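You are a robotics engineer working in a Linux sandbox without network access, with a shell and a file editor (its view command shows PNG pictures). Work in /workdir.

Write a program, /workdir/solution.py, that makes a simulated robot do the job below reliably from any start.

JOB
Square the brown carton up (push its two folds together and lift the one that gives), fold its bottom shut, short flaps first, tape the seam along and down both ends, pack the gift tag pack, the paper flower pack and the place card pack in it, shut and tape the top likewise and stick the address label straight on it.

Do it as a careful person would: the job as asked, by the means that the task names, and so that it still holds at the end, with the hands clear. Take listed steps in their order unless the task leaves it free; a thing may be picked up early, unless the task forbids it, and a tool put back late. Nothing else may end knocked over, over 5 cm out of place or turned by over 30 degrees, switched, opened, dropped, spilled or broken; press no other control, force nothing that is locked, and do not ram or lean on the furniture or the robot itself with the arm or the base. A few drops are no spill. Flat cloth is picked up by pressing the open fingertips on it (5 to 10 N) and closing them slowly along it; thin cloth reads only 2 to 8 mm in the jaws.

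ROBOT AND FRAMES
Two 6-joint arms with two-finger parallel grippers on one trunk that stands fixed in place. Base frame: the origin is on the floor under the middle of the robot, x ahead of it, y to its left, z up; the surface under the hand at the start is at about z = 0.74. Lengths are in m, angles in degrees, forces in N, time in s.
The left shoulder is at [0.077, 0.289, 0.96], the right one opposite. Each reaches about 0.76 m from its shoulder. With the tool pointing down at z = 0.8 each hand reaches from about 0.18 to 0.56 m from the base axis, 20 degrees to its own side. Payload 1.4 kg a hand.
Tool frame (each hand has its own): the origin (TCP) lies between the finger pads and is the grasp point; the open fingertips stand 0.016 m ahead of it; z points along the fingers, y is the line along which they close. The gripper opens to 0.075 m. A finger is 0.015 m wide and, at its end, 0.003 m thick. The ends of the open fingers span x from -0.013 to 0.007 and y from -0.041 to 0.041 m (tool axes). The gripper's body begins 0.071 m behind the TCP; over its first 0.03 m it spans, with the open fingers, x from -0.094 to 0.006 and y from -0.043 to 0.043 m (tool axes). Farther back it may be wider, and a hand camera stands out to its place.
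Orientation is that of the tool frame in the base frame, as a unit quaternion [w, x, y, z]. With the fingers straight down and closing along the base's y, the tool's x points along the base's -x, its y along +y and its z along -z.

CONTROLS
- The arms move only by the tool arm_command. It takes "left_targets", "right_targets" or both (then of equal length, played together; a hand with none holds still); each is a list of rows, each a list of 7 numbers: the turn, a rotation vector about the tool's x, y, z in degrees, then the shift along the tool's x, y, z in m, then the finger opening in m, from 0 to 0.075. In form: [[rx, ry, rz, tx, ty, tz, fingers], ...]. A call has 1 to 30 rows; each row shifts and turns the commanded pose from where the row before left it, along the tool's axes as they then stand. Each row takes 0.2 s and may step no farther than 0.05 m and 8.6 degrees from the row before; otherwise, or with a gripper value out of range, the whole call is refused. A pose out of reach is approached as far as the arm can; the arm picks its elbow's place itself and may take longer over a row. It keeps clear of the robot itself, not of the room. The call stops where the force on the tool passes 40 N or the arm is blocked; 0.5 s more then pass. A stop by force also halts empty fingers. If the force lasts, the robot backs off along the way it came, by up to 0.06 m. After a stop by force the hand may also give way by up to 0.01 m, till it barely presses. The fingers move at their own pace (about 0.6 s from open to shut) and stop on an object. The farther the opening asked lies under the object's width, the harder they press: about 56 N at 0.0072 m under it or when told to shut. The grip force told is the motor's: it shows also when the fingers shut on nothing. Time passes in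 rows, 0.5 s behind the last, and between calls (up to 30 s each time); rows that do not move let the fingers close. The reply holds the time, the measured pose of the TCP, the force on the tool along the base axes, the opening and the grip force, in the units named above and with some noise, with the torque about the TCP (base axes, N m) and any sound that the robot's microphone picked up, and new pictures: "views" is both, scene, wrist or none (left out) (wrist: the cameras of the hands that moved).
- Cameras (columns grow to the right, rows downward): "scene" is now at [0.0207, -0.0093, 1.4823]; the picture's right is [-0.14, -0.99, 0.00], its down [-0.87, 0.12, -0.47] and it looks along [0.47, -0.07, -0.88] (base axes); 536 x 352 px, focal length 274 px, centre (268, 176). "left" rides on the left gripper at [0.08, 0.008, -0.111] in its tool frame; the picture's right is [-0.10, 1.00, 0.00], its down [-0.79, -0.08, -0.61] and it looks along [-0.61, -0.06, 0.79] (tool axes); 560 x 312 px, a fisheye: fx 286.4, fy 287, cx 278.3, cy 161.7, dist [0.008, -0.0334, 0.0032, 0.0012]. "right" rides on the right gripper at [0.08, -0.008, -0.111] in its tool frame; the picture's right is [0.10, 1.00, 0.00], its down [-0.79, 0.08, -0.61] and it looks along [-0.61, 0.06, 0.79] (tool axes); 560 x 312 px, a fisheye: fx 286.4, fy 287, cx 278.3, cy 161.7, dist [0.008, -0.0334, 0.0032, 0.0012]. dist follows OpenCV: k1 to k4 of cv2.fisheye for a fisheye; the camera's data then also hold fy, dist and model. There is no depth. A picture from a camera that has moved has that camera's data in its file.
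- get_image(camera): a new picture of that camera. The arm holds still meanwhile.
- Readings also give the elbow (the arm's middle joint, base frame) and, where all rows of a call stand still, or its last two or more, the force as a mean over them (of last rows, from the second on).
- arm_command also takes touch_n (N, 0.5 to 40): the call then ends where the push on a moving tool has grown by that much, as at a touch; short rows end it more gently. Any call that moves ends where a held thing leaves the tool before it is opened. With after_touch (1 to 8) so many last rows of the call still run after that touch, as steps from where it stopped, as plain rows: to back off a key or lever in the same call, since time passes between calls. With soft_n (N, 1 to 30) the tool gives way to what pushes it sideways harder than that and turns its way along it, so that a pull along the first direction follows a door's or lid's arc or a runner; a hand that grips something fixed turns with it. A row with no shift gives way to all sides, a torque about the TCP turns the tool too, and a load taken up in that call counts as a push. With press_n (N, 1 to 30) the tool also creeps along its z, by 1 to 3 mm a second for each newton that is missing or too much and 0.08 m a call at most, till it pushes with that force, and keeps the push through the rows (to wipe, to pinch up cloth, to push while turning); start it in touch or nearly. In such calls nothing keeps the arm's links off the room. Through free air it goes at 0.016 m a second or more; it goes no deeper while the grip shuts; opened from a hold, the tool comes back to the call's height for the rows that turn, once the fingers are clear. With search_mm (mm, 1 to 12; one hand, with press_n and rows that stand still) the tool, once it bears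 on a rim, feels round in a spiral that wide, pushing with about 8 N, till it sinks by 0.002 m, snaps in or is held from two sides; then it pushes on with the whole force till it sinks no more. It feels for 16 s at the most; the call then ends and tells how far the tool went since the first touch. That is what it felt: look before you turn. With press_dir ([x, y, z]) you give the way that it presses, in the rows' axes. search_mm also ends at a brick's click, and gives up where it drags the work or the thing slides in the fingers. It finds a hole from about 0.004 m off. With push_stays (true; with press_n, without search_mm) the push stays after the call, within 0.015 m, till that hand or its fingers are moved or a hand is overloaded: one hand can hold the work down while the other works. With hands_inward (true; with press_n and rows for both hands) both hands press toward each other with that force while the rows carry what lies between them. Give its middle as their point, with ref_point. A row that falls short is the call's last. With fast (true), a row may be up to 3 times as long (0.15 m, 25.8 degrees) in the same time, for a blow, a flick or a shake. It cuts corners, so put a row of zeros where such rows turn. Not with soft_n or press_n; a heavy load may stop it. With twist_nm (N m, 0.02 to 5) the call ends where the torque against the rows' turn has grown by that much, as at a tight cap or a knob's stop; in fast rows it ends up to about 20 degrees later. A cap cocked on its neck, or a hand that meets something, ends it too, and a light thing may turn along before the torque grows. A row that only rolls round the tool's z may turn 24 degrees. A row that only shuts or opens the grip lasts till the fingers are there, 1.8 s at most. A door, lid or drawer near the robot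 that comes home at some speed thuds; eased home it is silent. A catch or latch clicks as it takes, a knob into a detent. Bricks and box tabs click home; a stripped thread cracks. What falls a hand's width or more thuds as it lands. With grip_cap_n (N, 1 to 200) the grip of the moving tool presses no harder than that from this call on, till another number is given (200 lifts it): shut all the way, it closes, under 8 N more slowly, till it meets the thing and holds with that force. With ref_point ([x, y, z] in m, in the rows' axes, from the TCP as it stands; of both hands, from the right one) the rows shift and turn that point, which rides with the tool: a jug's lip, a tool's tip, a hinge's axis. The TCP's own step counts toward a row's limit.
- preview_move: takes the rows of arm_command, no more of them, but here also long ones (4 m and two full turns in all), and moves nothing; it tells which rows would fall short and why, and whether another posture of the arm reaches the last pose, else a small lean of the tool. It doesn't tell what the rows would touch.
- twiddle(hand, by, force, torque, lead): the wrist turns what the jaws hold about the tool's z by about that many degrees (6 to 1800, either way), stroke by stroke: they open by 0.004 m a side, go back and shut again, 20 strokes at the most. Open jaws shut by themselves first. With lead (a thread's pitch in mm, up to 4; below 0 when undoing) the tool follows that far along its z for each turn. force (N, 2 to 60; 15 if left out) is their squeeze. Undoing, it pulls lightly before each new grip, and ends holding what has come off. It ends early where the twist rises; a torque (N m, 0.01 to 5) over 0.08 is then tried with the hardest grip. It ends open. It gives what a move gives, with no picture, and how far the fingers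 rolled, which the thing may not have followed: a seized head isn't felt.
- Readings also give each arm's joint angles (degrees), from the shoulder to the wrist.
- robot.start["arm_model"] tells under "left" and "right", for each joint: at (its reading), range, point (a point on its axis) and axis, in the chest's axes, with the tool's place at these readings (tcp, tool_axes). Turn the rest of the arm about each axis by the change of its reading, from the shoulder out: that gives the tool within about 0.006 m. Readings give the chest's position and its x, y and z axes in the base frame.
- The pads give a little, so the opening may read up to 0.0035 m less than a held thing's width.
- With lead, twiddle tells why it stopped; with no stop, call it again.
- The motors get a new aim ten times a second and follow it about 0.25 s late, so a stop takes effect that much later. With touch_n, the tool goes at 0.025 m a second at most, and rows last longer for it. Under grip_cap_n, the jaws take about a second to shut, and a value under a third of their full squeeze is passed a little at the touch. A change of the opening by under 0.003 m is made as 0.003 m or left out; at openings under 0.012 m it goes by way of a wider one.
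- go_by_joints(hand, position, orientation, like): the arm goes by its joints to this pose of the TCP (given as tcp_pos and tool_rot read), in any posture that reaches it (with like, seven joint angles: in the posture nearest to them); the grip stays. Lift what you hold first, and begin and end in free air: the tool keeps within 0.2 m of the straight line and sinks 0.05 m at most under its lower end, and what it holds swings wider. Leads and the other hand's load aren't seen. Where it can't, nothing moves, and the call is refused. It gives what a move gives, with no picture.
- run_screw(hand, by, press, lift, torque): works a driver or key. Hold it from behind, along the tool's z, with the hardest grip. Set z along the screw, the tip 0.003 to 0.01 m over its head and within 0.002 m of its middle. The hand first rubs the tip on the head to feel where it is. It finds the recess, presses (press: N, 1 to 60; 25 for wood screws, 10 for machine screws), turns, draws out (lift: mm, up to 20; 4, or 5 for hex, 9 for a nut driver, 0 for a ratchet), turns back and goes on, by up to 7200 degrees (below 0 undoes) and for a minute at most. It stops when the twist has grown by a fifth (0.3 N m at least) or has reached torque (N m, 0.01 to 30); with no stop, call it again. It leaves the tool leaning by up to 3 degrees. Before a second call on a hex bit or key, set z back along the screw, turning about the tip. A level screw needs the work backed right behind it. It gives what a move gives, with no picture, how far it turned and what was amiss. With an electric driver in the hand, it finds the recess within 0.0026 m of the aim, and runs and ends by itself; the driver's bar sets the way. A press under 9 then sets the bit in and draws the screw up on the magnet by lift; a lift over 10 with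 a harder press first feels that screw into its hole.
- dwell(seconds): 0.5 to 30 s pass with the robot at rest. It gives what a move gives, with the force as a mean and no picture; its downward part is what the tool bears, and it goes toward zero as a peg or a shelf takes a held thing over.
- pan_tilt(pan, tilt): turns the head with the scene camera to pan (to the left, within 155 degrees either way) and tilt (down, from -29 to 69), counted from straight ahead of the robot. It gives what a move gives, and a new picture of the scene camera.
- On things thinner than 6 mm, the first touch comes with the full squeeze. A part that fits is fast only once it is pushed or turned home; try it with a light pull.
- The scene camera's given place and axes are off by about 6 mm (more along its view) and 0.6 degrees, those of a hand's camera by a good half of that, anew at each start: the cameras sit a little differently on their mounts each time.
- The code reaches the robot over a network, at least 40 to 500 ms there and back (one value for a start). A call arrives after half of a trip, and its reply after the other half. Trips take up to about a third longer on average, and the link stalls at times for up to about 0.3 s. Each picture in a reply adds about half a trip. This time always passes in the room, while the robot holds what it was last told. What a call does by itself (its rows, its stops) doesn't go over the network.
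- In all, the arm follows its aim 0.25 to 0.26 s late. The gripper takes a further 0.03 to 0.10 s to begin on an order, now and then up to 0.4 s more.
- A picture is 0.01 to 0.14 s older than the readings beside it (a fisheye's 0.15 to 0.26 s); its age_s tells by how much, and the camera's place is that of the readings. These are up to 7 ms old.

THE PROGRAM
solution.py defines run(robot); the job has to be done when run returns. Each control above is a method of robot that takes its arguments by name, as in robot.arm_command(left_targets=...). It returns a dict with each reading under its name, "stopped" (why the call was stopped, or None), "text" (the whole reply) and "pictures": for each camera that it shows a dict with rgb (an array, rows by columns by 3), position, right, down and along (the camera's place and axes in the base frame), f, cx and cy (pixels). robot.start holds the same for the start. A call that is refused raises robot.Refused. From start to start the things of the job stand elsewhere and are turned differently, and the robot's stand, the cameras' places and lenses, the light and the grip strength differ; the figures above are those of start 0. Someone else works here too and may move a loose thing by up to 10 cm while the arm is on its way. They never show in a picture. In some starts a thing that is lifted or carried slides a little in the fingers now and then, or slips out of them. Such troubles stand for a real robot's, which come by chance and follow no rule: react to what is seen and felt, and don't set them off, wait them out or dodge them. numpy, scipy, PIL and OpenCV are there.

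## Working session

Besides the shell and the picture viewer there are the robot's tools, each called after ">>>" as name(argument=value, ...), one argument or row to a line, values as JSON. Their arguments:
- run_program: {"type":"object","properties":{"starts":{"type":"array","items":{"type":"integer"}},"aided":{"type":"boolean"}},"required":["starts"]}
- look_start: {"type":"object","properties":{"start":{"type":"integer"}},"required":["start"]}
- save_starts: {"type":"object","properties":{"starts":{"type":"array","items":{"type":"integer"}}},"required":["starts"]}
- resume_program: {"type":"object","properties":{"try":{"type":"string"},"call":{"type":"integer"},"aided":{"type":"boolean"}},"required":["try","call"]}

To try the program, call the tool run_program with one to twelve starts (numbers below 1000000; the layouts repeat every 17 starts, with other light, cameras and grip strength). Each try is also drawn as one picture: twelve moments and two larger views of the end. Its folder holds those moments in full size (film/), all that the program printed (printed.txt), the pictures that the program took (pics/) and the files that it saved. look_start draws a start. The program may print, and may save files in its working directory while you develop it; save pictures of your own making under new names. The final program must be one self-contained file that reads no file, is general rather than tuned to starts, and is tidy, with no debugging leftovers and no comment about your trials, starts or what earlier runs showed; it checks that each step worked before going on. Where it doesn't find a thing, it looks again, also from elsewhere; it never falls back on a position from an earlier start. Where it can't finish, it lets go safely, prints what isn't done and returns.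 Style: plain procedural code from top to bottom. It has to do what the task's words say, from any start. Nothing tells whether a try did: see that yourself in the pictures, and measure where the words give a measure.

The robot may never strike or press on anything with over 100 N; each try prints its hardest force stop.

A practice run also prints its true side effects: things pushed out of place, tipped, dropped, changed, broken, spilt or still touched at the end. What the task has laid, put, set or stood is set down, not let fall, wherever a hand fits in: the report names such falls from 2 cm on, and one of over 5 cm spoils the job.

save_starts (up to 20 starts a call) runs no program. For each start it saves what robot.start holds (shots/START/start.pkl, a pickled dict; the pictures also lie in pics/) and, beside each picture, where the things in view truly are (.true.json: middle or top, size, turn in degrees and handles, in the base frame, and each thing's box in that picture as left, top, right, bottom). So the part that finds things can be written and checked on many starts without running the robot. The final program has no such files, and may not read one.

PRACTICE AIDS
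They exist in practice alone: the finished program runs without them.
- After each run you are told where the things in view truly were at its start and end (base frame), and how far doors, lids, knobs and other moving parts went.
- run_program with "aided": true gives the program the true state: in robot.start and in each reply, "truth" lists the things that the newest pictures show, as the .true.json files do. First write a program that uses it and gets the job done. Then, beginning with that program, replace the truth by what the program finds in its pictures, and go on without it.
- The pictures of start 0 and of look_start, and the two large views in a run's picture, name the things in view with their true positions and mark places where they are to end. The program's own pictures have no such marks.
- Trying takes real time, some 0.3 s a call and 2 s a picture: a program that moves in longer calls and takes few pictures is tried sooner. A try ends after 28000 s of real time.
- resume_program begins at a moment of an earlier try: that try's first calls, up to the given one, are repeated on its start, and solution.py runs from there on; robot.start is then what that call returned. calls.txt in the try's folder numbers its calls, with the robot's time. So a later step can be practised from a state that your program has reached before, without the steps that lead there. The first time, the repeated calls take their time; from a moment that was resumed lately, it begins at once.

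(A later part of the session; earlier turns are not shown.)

View /workdir/pics/a.png

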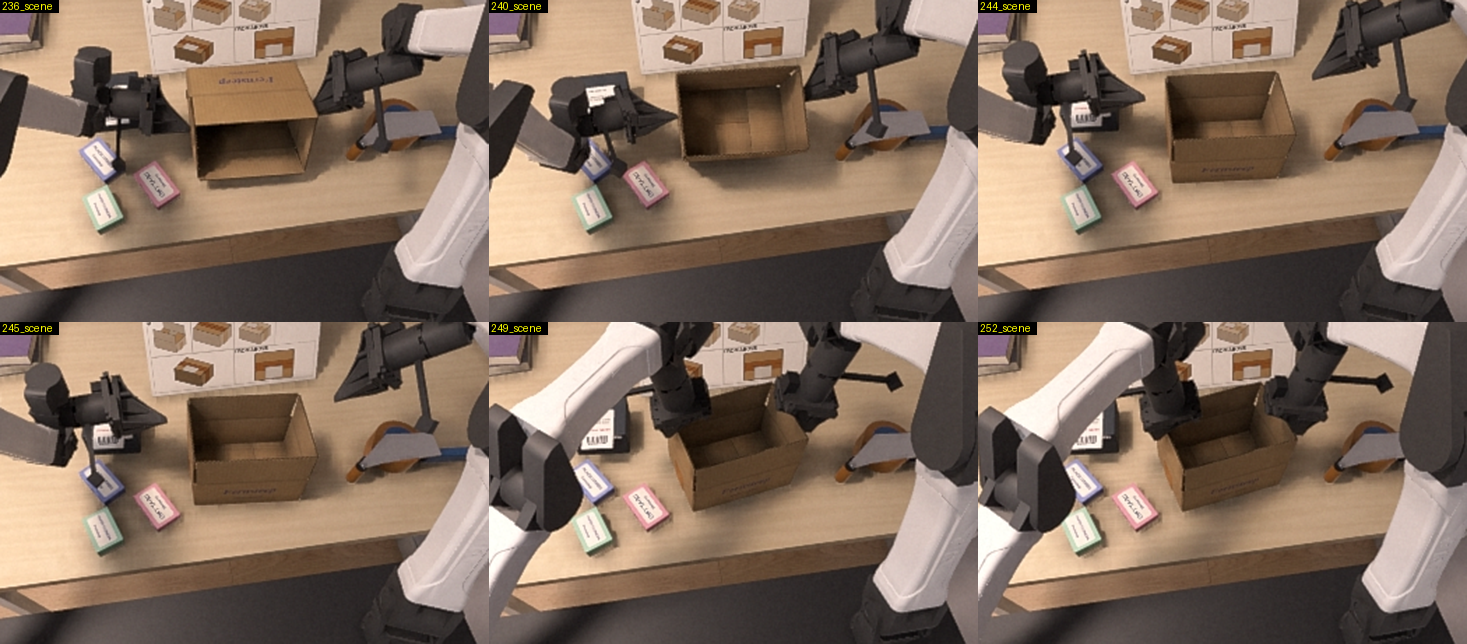

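```bash
cd /workdir; ls dev; wc -l dev/*.py
```

```text
b.sh
cam.py
dq.py
dv.py
e1.py
e2.py
e3.py
e4.py
e5.py
e6.py
e7.py
f1.py
f2.py
f3.py
f4.py
geo.py
job.py
kin.py
lay.py
lib0.py
mont.py
mot.py
p1.py
p2.py
p3.py
p4.py
p5.py
proxy.py
q1.py
q2.py
s1.py
s2.py
s3.py
s4.py
s5.py
sph.py
sv.py
t1.py
t2.py
t3.py
t4.py
t5.py
v.py
   42 dev/cam.py
    8 dev/dq.py
   27 dev/dv.py
   29 dev/e1.py
   11 dev/e2.py
   16 dev/e3.py
   25 dev/e4.py
   12 dev/e5.py
   32 dev/e6.py
   41 dev/e7.py
   29 dev/f1.py
   14 dev/f2.py
   24 dev/f3.py
   21 dev/f4.py
   99 dev/geo.py
  495 dev/job.py
  151 dev/kin.py
   29 dev/lay.py
   59 dev/lib0.py
   20 dev/mont.py
  179 dev/mot.py
    7 dev/p1.py
   19 dev/p2.py
   23 dev/p3.py
   34 dev/p4.py
   22 dev/p5.py
   47 dev/proxy.py
   12 dev/q1.py
   35 dev/q2.py
   48 dev/s1.py
   18 dev/s2.py
   17 dev/s3.py
   35 dev/s4.py
   20 dev/s5.py
   23 dev/sph.py
    6 dev/sv.py
   24 dev/t1.py
   27 dev/t2.py
   26 dev/t3.py
   24 dev/t4.py
   27 dev/t5.py
   33 dev/v.py
 1890 total
```

```bash
cd /workdir; cat dev/kin.py dev/cam.py dev/mot.py; cat dev/b.sh
```

```text
import math
import numpy as np
import cv2
from scipy.optimize import minimize
from scipy.spatial.transform import Rotation as Rot

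X, Y, Z = np.eye(3)
HANDS = ('left', 'right')
SIDE = {'left': 1.0, 'right': -1.0}
J_LO = np.array([-140., -80., 24., -87., 8., -115.])
J_HI = np.array([165., 110., 172., 83., 172., 115.])
WRIST = np.array([0.044, 0, 0.1665])
TABLE = 0.74


def vec(*v):
    return np.array(v, float)


def unit(v):
    v = np.asarray(v, float)
    return v / np.linalg.norm(v)


def rot(axis, deg):
    return Rot.from_rotvec(unit(axis) * math.radians(deg)).as_matrix()


def rotvec(R):
    return np.degrees(Rot.from_matrix(R).as_rotvec())


def quat_to_mat(q):
    return Rot.from_quat([q[1], q[2], q[3], q[0]]).as_matrix()


def mat_to_quat(R):
    q = Rot.from_matrix(R).as_quat()
    return [float(q[3]), float(q[0]), float(q[1]), float(q[2])]


def frame(z, x):
    z = unit(z)
    x = np.asarray(x, float)
    x = unit(x - z * (x @ z))
    return np.column_stack([x, np.cross(z, x), z])


def fk(h, q, links=False):
    s = SIDE[h]
    az = -s * q[0]
    A = rot(Z, az)
    base = vec(0.06, 0.3 * s, 0.96)
    sh = base + A @ vec(0.02, 0, 0)
    R2 = A @ rot(Y, q[1])
    el = sh + R2 @ vec(0, 0, 0.264)
    R3 = R2 @ rot(Y, q[2])
    w4 = el + R3 @ vec(-0.06, 0, 0.245)
    R4 = R3 @ rot(Y, q[3])
    w5 = w4 + R4 @ vec(0, 0, 0.074)
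    R5 = R4 @ rot(X, -s * (q[4] - 90))
    R = R5 @ rot(Z, -s * q[5])
    p = w5 + R @ vec(0.044, 0, 0.1665)
    if links:
        return p, R, [sh, el, w4, w5]
    return p, R


def ik(h, p, R):
    """Joint angles, and by how many degrees they stay inside their ranges (below 0: out of reach)."""
    s = SIDE[h]
    w = p - R @ WRIST - (0.06, 0.3 * s, 0.96)
    az = math.atan2(w[1], w[0])
    c, n = math.cos(az), math.sin(az)
    x, _, z = R.T @ np.array([[c, -n, 0], [n, c, 0], [0, 0, 1]])
    pitch = (math.atan2(z[0], z[2]) + 1) % (2 * math.pi) - 1
    side = math.asin(max(-1, min(1, -z[1])))
    cp, sp, cs, ss = math.cos(pitch), math.sin(pitch), math.cos(side), math.sin(side)
    roll = math.atan2(x @ (sp * ss, cs, cp * ss), x @ (cp, 0, -sp))
    u, v = math.hypot(w[0], w[1]) - 0.02 - 0.074 * sp, w[2] - 0.074 * cp
    a, b, d = 0.264, math.hypot(0.245, 0.06), math.hypot(u, v)
    bend = math.acos(max(-1, min(1, (d * d - a * a - b * b) / (2 * a * b))))
    q2 = math.atan2(u, v) - math.atan2(b * math.sin(bend), a + b * math.cos(bend))
    q3 = bend + math.atan2(0.06, 0.245)
    q = np.degrees([-s * az, q2, q3, pitch - q2 - q3, math.pi / 2 - s * side, -s * roll])
    return q, min((q - J_LO).min(), (J_HI - q).min()) - max(0.0, d - a - b) * 1000


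def jacobian(h, q):
    p, R = fk(h, q)
    J = np.zeros((6, 6))
    for i in range(6):
        p1, R1 = fk(h, q + np.eye(6)[i] * 0.01)
        J[:3, i] = (p1 - p) / math.radians(0.01)
        J[3:, i] = rotvec(R1 @ R.T) / 0.01
    return J


KP = np.array([320., 350., 280., 12., 12., 12.])


def loaded(h, p, R, f, at=None, f2=None, at2=None):
    """The pose to command so that the hand, held at p and R, pushes with force f at point at."""
    q, _ = ik(h, p, R)
    w = np.zeros(6)
    for g, a in ((f, at), (f2, at2)):
        if g is not None:
            g = np.asarray(g, float)
            w += np.concatenate([g, np.zeros(3) if a is None else np.cross(a - p, g)])
    return fk(h, q + np.degrees(jacobian(h, q).T @ w / KP))


def hand_points(opening):
    """Points on the hand's skin in the tool frame, the ends of the fingers left out."""
    pts = []
    for z in np.arange(-0.01, -0.072, -0.012):
        back, thick = max(z - 0.025, -0.095), 0.003 + 0.26 * (0.016 - z)
        pts += [(x, s * (opening / 2 + thick), z) for x in np.linspace(0.006, back, int(-back / 0.016) + 2) for s in (1, -1)]
    pts += [(x, y, z) for x in np.linspace(-0.095, 0.005, 7) for y in np.linspace(-0.043, 0.043, 6) for z in (-0.07, -0.093)]
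    pts += [(-0.045 + 0.03 * math.cos(a), 0.03 * math.sin(a), z) for a in np.arange(8) * math.pi / 4 for z in np.arange(-0.11, -0.2, -0.02)]
    pts += [(x, 0, -0.122) for x in np.arange(0, 0.07, 0.015)]
    pts += [(x, y, z) for x in (0.07, 0.088, 0.105) for y in (-0.022, 0, 0.022) for z in (-0.104, -0.138)]
    return np.array(pts)


def clearance(pts, boxes):
    """How far each point lies outside the table and the boxes (middle, axes, half sizes)."""
    d = pts[:, 2] - TABLE
    for c, A, half in boxes:
        e = np.abs((pts - c) @ A) - half
        d = np.minimum(d, np.linalg.norm(np.maximum(e, 0), axis=1) + np.minimum(e.max(1), 0))
    return d


def posture(h, tips, wishes, opening=0.0, boxes=(), stiff=(1, 1, 1), room=0.012, margin=10):
    """The turn of the tool, in its own axes, that brings the wished orientations within reach and clear of the boxes."""
    skin = hand_points(opening)

    def cost(v):
        D = Rot.from_rotvec(np.radians(v)).as_matrix()
        total = ((v * stiff) ** 2).sum() * 0.02
        for tip, wish in zip(tips, wishes):
            R = wish @ D
            p = tip - R[:, 2] * 0.016
            w = p - R @ WRIST
            total += max(0, margin - ik(h, p, R)[1]) ** 2 + (1000 * max(0, min(0.2 - w[0], 0.97 - w[2]))) ** 2
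            total += (1000 * max(0, room - clearance(skin @ R.T + p, boxes).min())) ** 2
        return total
    v = minimize(cost, np.zeros(3), method='Nelder-Mead',
                 options=dict(initial_simplex=np.vstack([np.zeros(3), 15 * np.eye(3)]) - 4, xatol=0.5, fatol=0.3, maxfev=150)).x
    return Rot.from_rotvec(np.radians(v)).as_matrix()


def cam_axes(pic):
    return np.column_stack([unit(pic['right']), unit(pic['down']), unit(pic['along'])])


def project(pic, pts):
    """Pixels of points of the base frame."""
    c = (np.asarray(pts, float) - pic['position']) @ cam_axes(pic)
    if pic.get('model') == 'fisheye':
        r = np.hypot(c[..., 0], c[..., 1]) + 1e-12
        th = np.minimum(np.arctan2(r, c[..., 2]), 1.45)
        k = pic['dist']
        t2 = th * th
        s = th * (1 + t2 * (k[0] + t2 * (k[1] + t2 * (k[2] + t2 * k[3])))) / r
        return np.stack([pic['cx'] + pic['f'] * s * c[..., 0], pic['cy'] + pic['fy'] * s * c[..., 1]], -1)
    d = np.maximum(c[..., 2], 1e-3)
    return np.stack([pic['cx'] + pic['f'] * c[..., 0] / d, pic['cy'] + pic['f'] * c[..., 1] / d], -1)


def rays(pic, px):
    """Unit rays of the base frame through pixels."""
    px = np.asarray(px, float)
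    x = (px[..., 0] - pic['cx']) / pic['f']
    y = (px[..., 1] - pic['cy']) / pic.get('fy', pic['f'])
    if pic.get('model') == 'fisheye':
        r = np.hypot(x, y) + 1e-12
        k = pic['dist']
        th = r.copy()
        for _ in range(8):
            t2 = th * th
            th = r / (1 + t2 * (k[0] + t2 * (k[1] + t2 * (k[2] + t2 * k[3]))))
        c = np.stack([np.sin(th) * x / r, np.sin(th) * y / r, np.cos(th)], -1)
    else:
        c = np.stack([x, y, np.ones_like(x)], -1)
        c /= np.linalg.norm(c, axis=-1, keepdims=True)
    return c @ cam_axes(pic).T


def on_plane(pic, px, z):
    d = rays(pic, px)
    return pic['position'] + d * ((z - pic['position'][2]) / d[..., 2])[..., None]

np.set_printoptions(precision=4, suppress=True, linewidth=200)
S = {}
DOWN = frame(-Z, -X)


def init(robot):
    S['robot'] = robot
    S['last'] = robot.start
    S['cmd'] = {h: pose(h) for h in HANDS}
    S['grip'] = {h: float(np.clip(robot.start[h + '_finger_gap'], 0, 0.075)) for h in HANDS}
    for h in HANDS:
        if robot.start[h + '_gripper_force'] > 3:
            S['grip'][h] = 0.0
    S['n'] = 0


def pose(h):
    r = S['last']
    return np.array(r[h + '_tcp_pos'], float), quat_to_mat(r[h + '_tool_rot'])


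def force(h):
    return np.array(S['last'][h + '_ft_force'])


def gap(h):
    return S['last'][h + '_finger_gap']


def go(left=None, right=None, step=0.035, turn=8.0, hold=0, tag='', **kw):
    """left, right: a waypoint (p, R, g) or a list of them; None in a waypoint keeps the value."""
    ways = {h: (w if isinstance(w, list) else [w]) for h, w in (('left', left), ('right', right)) if w is not None}
    count = max(len(w) for w in ways.values())
    cur = {h: (S['cmd'][h][0], S['cmd'][h][1], S['grip'][h]) for h in ways}
    rows = {h: [] for h in ways}
    worst = {h: (99, None) for h in ways}
    for k in range(count):
        nxt = {}
        n = 1
        for h, w in ways.items():
            t = tuple(w[min(k, len(w) - 1)]) + (None, None)
            nxt[h] = tuple(cur[h][i] if t[i] is None else (np.asarray(t[i], float) if i < 2 else t[i]) for i in range(3))
            n = max(n, math.ceil(np.linalg.norm(nxt[h][0] - cur[h][0]) / step - 1e-6),
                    math.ceil(np.linalg.norm(rotvec(cur[h][1].T @ nxt[h][1])) / turn - 1e-6))
        for h in ways:
            p, R, _ = cur[h]
            dp = (nxt[h][0] - p) / n
            rv = rotvec(R.T @ nxt[h][1]) / n
            for i in range(n):
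                rows[h].append([float(v) for v in (*rv, *(R.T @ dp), nxt[h][2])])
                R = R @ Rot.from_rotvec(np.radians(rv)).as_matrix()
                p = p + dp
                q, m = ik(h, p, R)
                if m < worst[h][0]:
                    worst[h] = (m, q.round(0))
        cur = nxt
    for h in ways:
        rows[h] += [[0.0] * 6 + [float(cur[h][2])]] * hold
        if worst[h][0] < 0:
            print('   !! reach', h, round(worst[h][0], 1), worst[h][1])
    total = len(next(iter(rows.values())))
    views = kw.pop('views', None)
    for i in range(0, total, 30):
        extra = dict(kw)
        if views and i + 30 >= total:
            extra['views'] = views
        r = S['robot'].arm_command(**{h + '_targets': rows[h][i:i + 30] for h in ways}, **extra)
        S['last'] = r
        S['n'] += 1
        if r['stopped']:
            break
    odd = [l for l in r['text'].split('\n') if not l.startswith(('t:', 'left_', 'right_', 'chest', 'head', 'left joints', 'right joints', 'pictures'))]
    odd = [l for l in odd if not l.startswith('stops so far')]
    for h in ways:
        S['grip'][h] = cur[h][2]
        pm, Rm = pose(h)
        S['cmd'][h] = (pm, Rm) if r['stopped'] or 'short' in r['text'] or 'press_n' in kw or 'soft_n' in kw else cur[h][:2]
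        S.get("quiet") or print("#%d t%.0f" % (S["n"], r["t"]), tag, h[0], pm.round(3), 'e', ((pm - cur[h][0]) * 1000).round(0), rotvec(Rm @ cur[h][1].T).round(0), 'F', r[h + '_ft_force'], 'g', r[h + '_finger_gap'], r[h + '_gripper_force'])
    log('go', tag, {h: cur[h] for h in ways}, r)
    if odd:
        print('    ', ' | '.join(odd)[:400])
    return r


def shot(cam):
    r = S['robot'].get_image(camera=cam)
    S['n'] += 1
    S.get('quiet') == 2 or print('#%d' % S['n'], 'pic', cam)
    S['pic'] = r
    log('pic', cam, None, r)
    return r


def log(kind, tag, cmd, r):
    import pickle
    with open('log.pkl', 'ab') as f:
        pickle.dump((S['n'], kind, tag, cmd, {k: v for k, v in r.items() if k != 'pictures'}, {c: {a: b for a, b in p.items() if a != 'rgb'} for c, p in r.get('pictures', {}).items()}), f)


def tipat(p, R):
    return np.asarray(p, float) - R[:, 2] * 0.016


def push(h, tip, R, f, g=None):
    return (*loaded(h, tipat(tip, R), R, f, np.asarray(tip, float)), g)


def truth(r=None, only=''):
    r = r or S.get('pic')
    out = []
    for t in r.get('truth', []):
        if only in t['name']:
            n = t['name'].replace('brown carton', 'C').replace(' flap', '').replace('bottom', 'B').replace('top', 'T')
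            if 'now' in t:
                out.append('%s %.1f' % (n, t['now']))
            elif 'centre' in t and (only or 'pack' not in n and 'feeder' not in n and 'leaflet' not in n):
                out.append('%s %s y%.0f t%s' % (n, t['centre'], t['yaw'], t['tilt']))
            elif 'top' in t:
                out.append('%s %s' % (n, t['top']))
    print('     T:', '; '.join(out))


CAM_P = {'left': vec(0.08, 0.008, -0.111), 'right': vec(0.08, -0.008, -0.111)}


def look_pose(h, cam, target, off=20):
    """Tool pose that puts the camera at cam, with target off degrees above the picture's middle."""
    d = unit(np.asarray(target) - cam)
    a = math.radians(37.6 - off)
    dt = vec(-math.sin(a), 0, math.cos(a))
    best = None
    for k in range(0, 360, 10):
        F = frame(d, rot(d, k) @ np.cross(d, vec(0.3, 0.5, 0.8)))
        R = F @ frame(dt, X).T
        p = cam - R @ CAM_P[h]
        q, m = ik(h, p, R)
        low = min((p + R @ vec(x, y, z))[2] for x, y, z in [(0, .04, .016), (0, -.04, .016), (-.094, .045, -.07), (-.094, -.045, -.07)])
        sc = min(m, 15) + min(low - 0.82, 0) * 300 - abs(q[5]) * 0.02
        if best is None or sc > best[0]:
            best = (sc, p, R, m, low)
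    print('look', best[1], best[3], best[4])
    return best[1], best[2]


def jway(h, p, R, g=None, via=()):
    """Waypoints that lead to a pose along a straight line in joint space."""
    qs = [ik(h, *S['cmd'][h])[0]] + [np.array(v, float) for v in via] + [ik(h, p, R)[0]]
    out = []
    for a, b in zip(qs, qs[1:]):
        n = max(1, math.ceil(np.abs(b - a).max() / 6))
        out += [(*fk(h, a + (b - a) * (i + 1) / n), g) for i in range(n)]
    return out


GP = vec(-0.195, 0.033, -0.007)
GR = frame(-Z, X)


def gun_axes(u, e):
    e = math.radians(e)
    gx = -(u * math.cos(e) + Z * math.sin(e))
    gy = -u * math.sin(e) + Z * math.cos(e)
    return np.column_stack([gx, gy, np.cross(gx, gy)])


def gun_way(o, G, f=(0, 0, 0)):
    o = np.asarray(o, float)
    return (*loaded('right', o + G @ GP, G @ GR, f, o, [0, 0, 4.0], o + G @ vec(-0.11, 0.04, 0)), 0.0)


def gun_read():
    p, R = pose('right')
    G = R @ GR.T
    return p - G @ GP, G


def heard(r):
    return [w.strip() for l in r['text'].split('\n') if l.startswith('heard:') for w in l[6:].split(',')]
#!/bin/bash
# b.sh X.py [RUN CALL]
cd /workdir/dev; cat kin.py cam.py mot.py job.py "$1" > ../solution.py
python3 - "$2" "$3" >> ../solution.py <<'PY'
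import sys,glob,pickle,base64
if sys.argv[1]:
    run,call=int(sys.argv[1]),int(sys.argv[2])
    f=open(glob.glob('/workdir/runs/%03d_*'%run)[0]+'/state.pkl','rb'); st=None
    while True:
        try: n,s=pickle.load(f)
        except EOFError: break
        if n==call: st=s
    assert st is not None
    print('\nRESUME_CALL=%d\nRESUME=%r'%(call,base64.b64encode(pickle.dumps(st))))
else: print('\nRESUME_CALL=0\nRESUME=None')
PY
cat proxy.py >> ../solution.py; python3 -m py_compile ../solution.py && date
```

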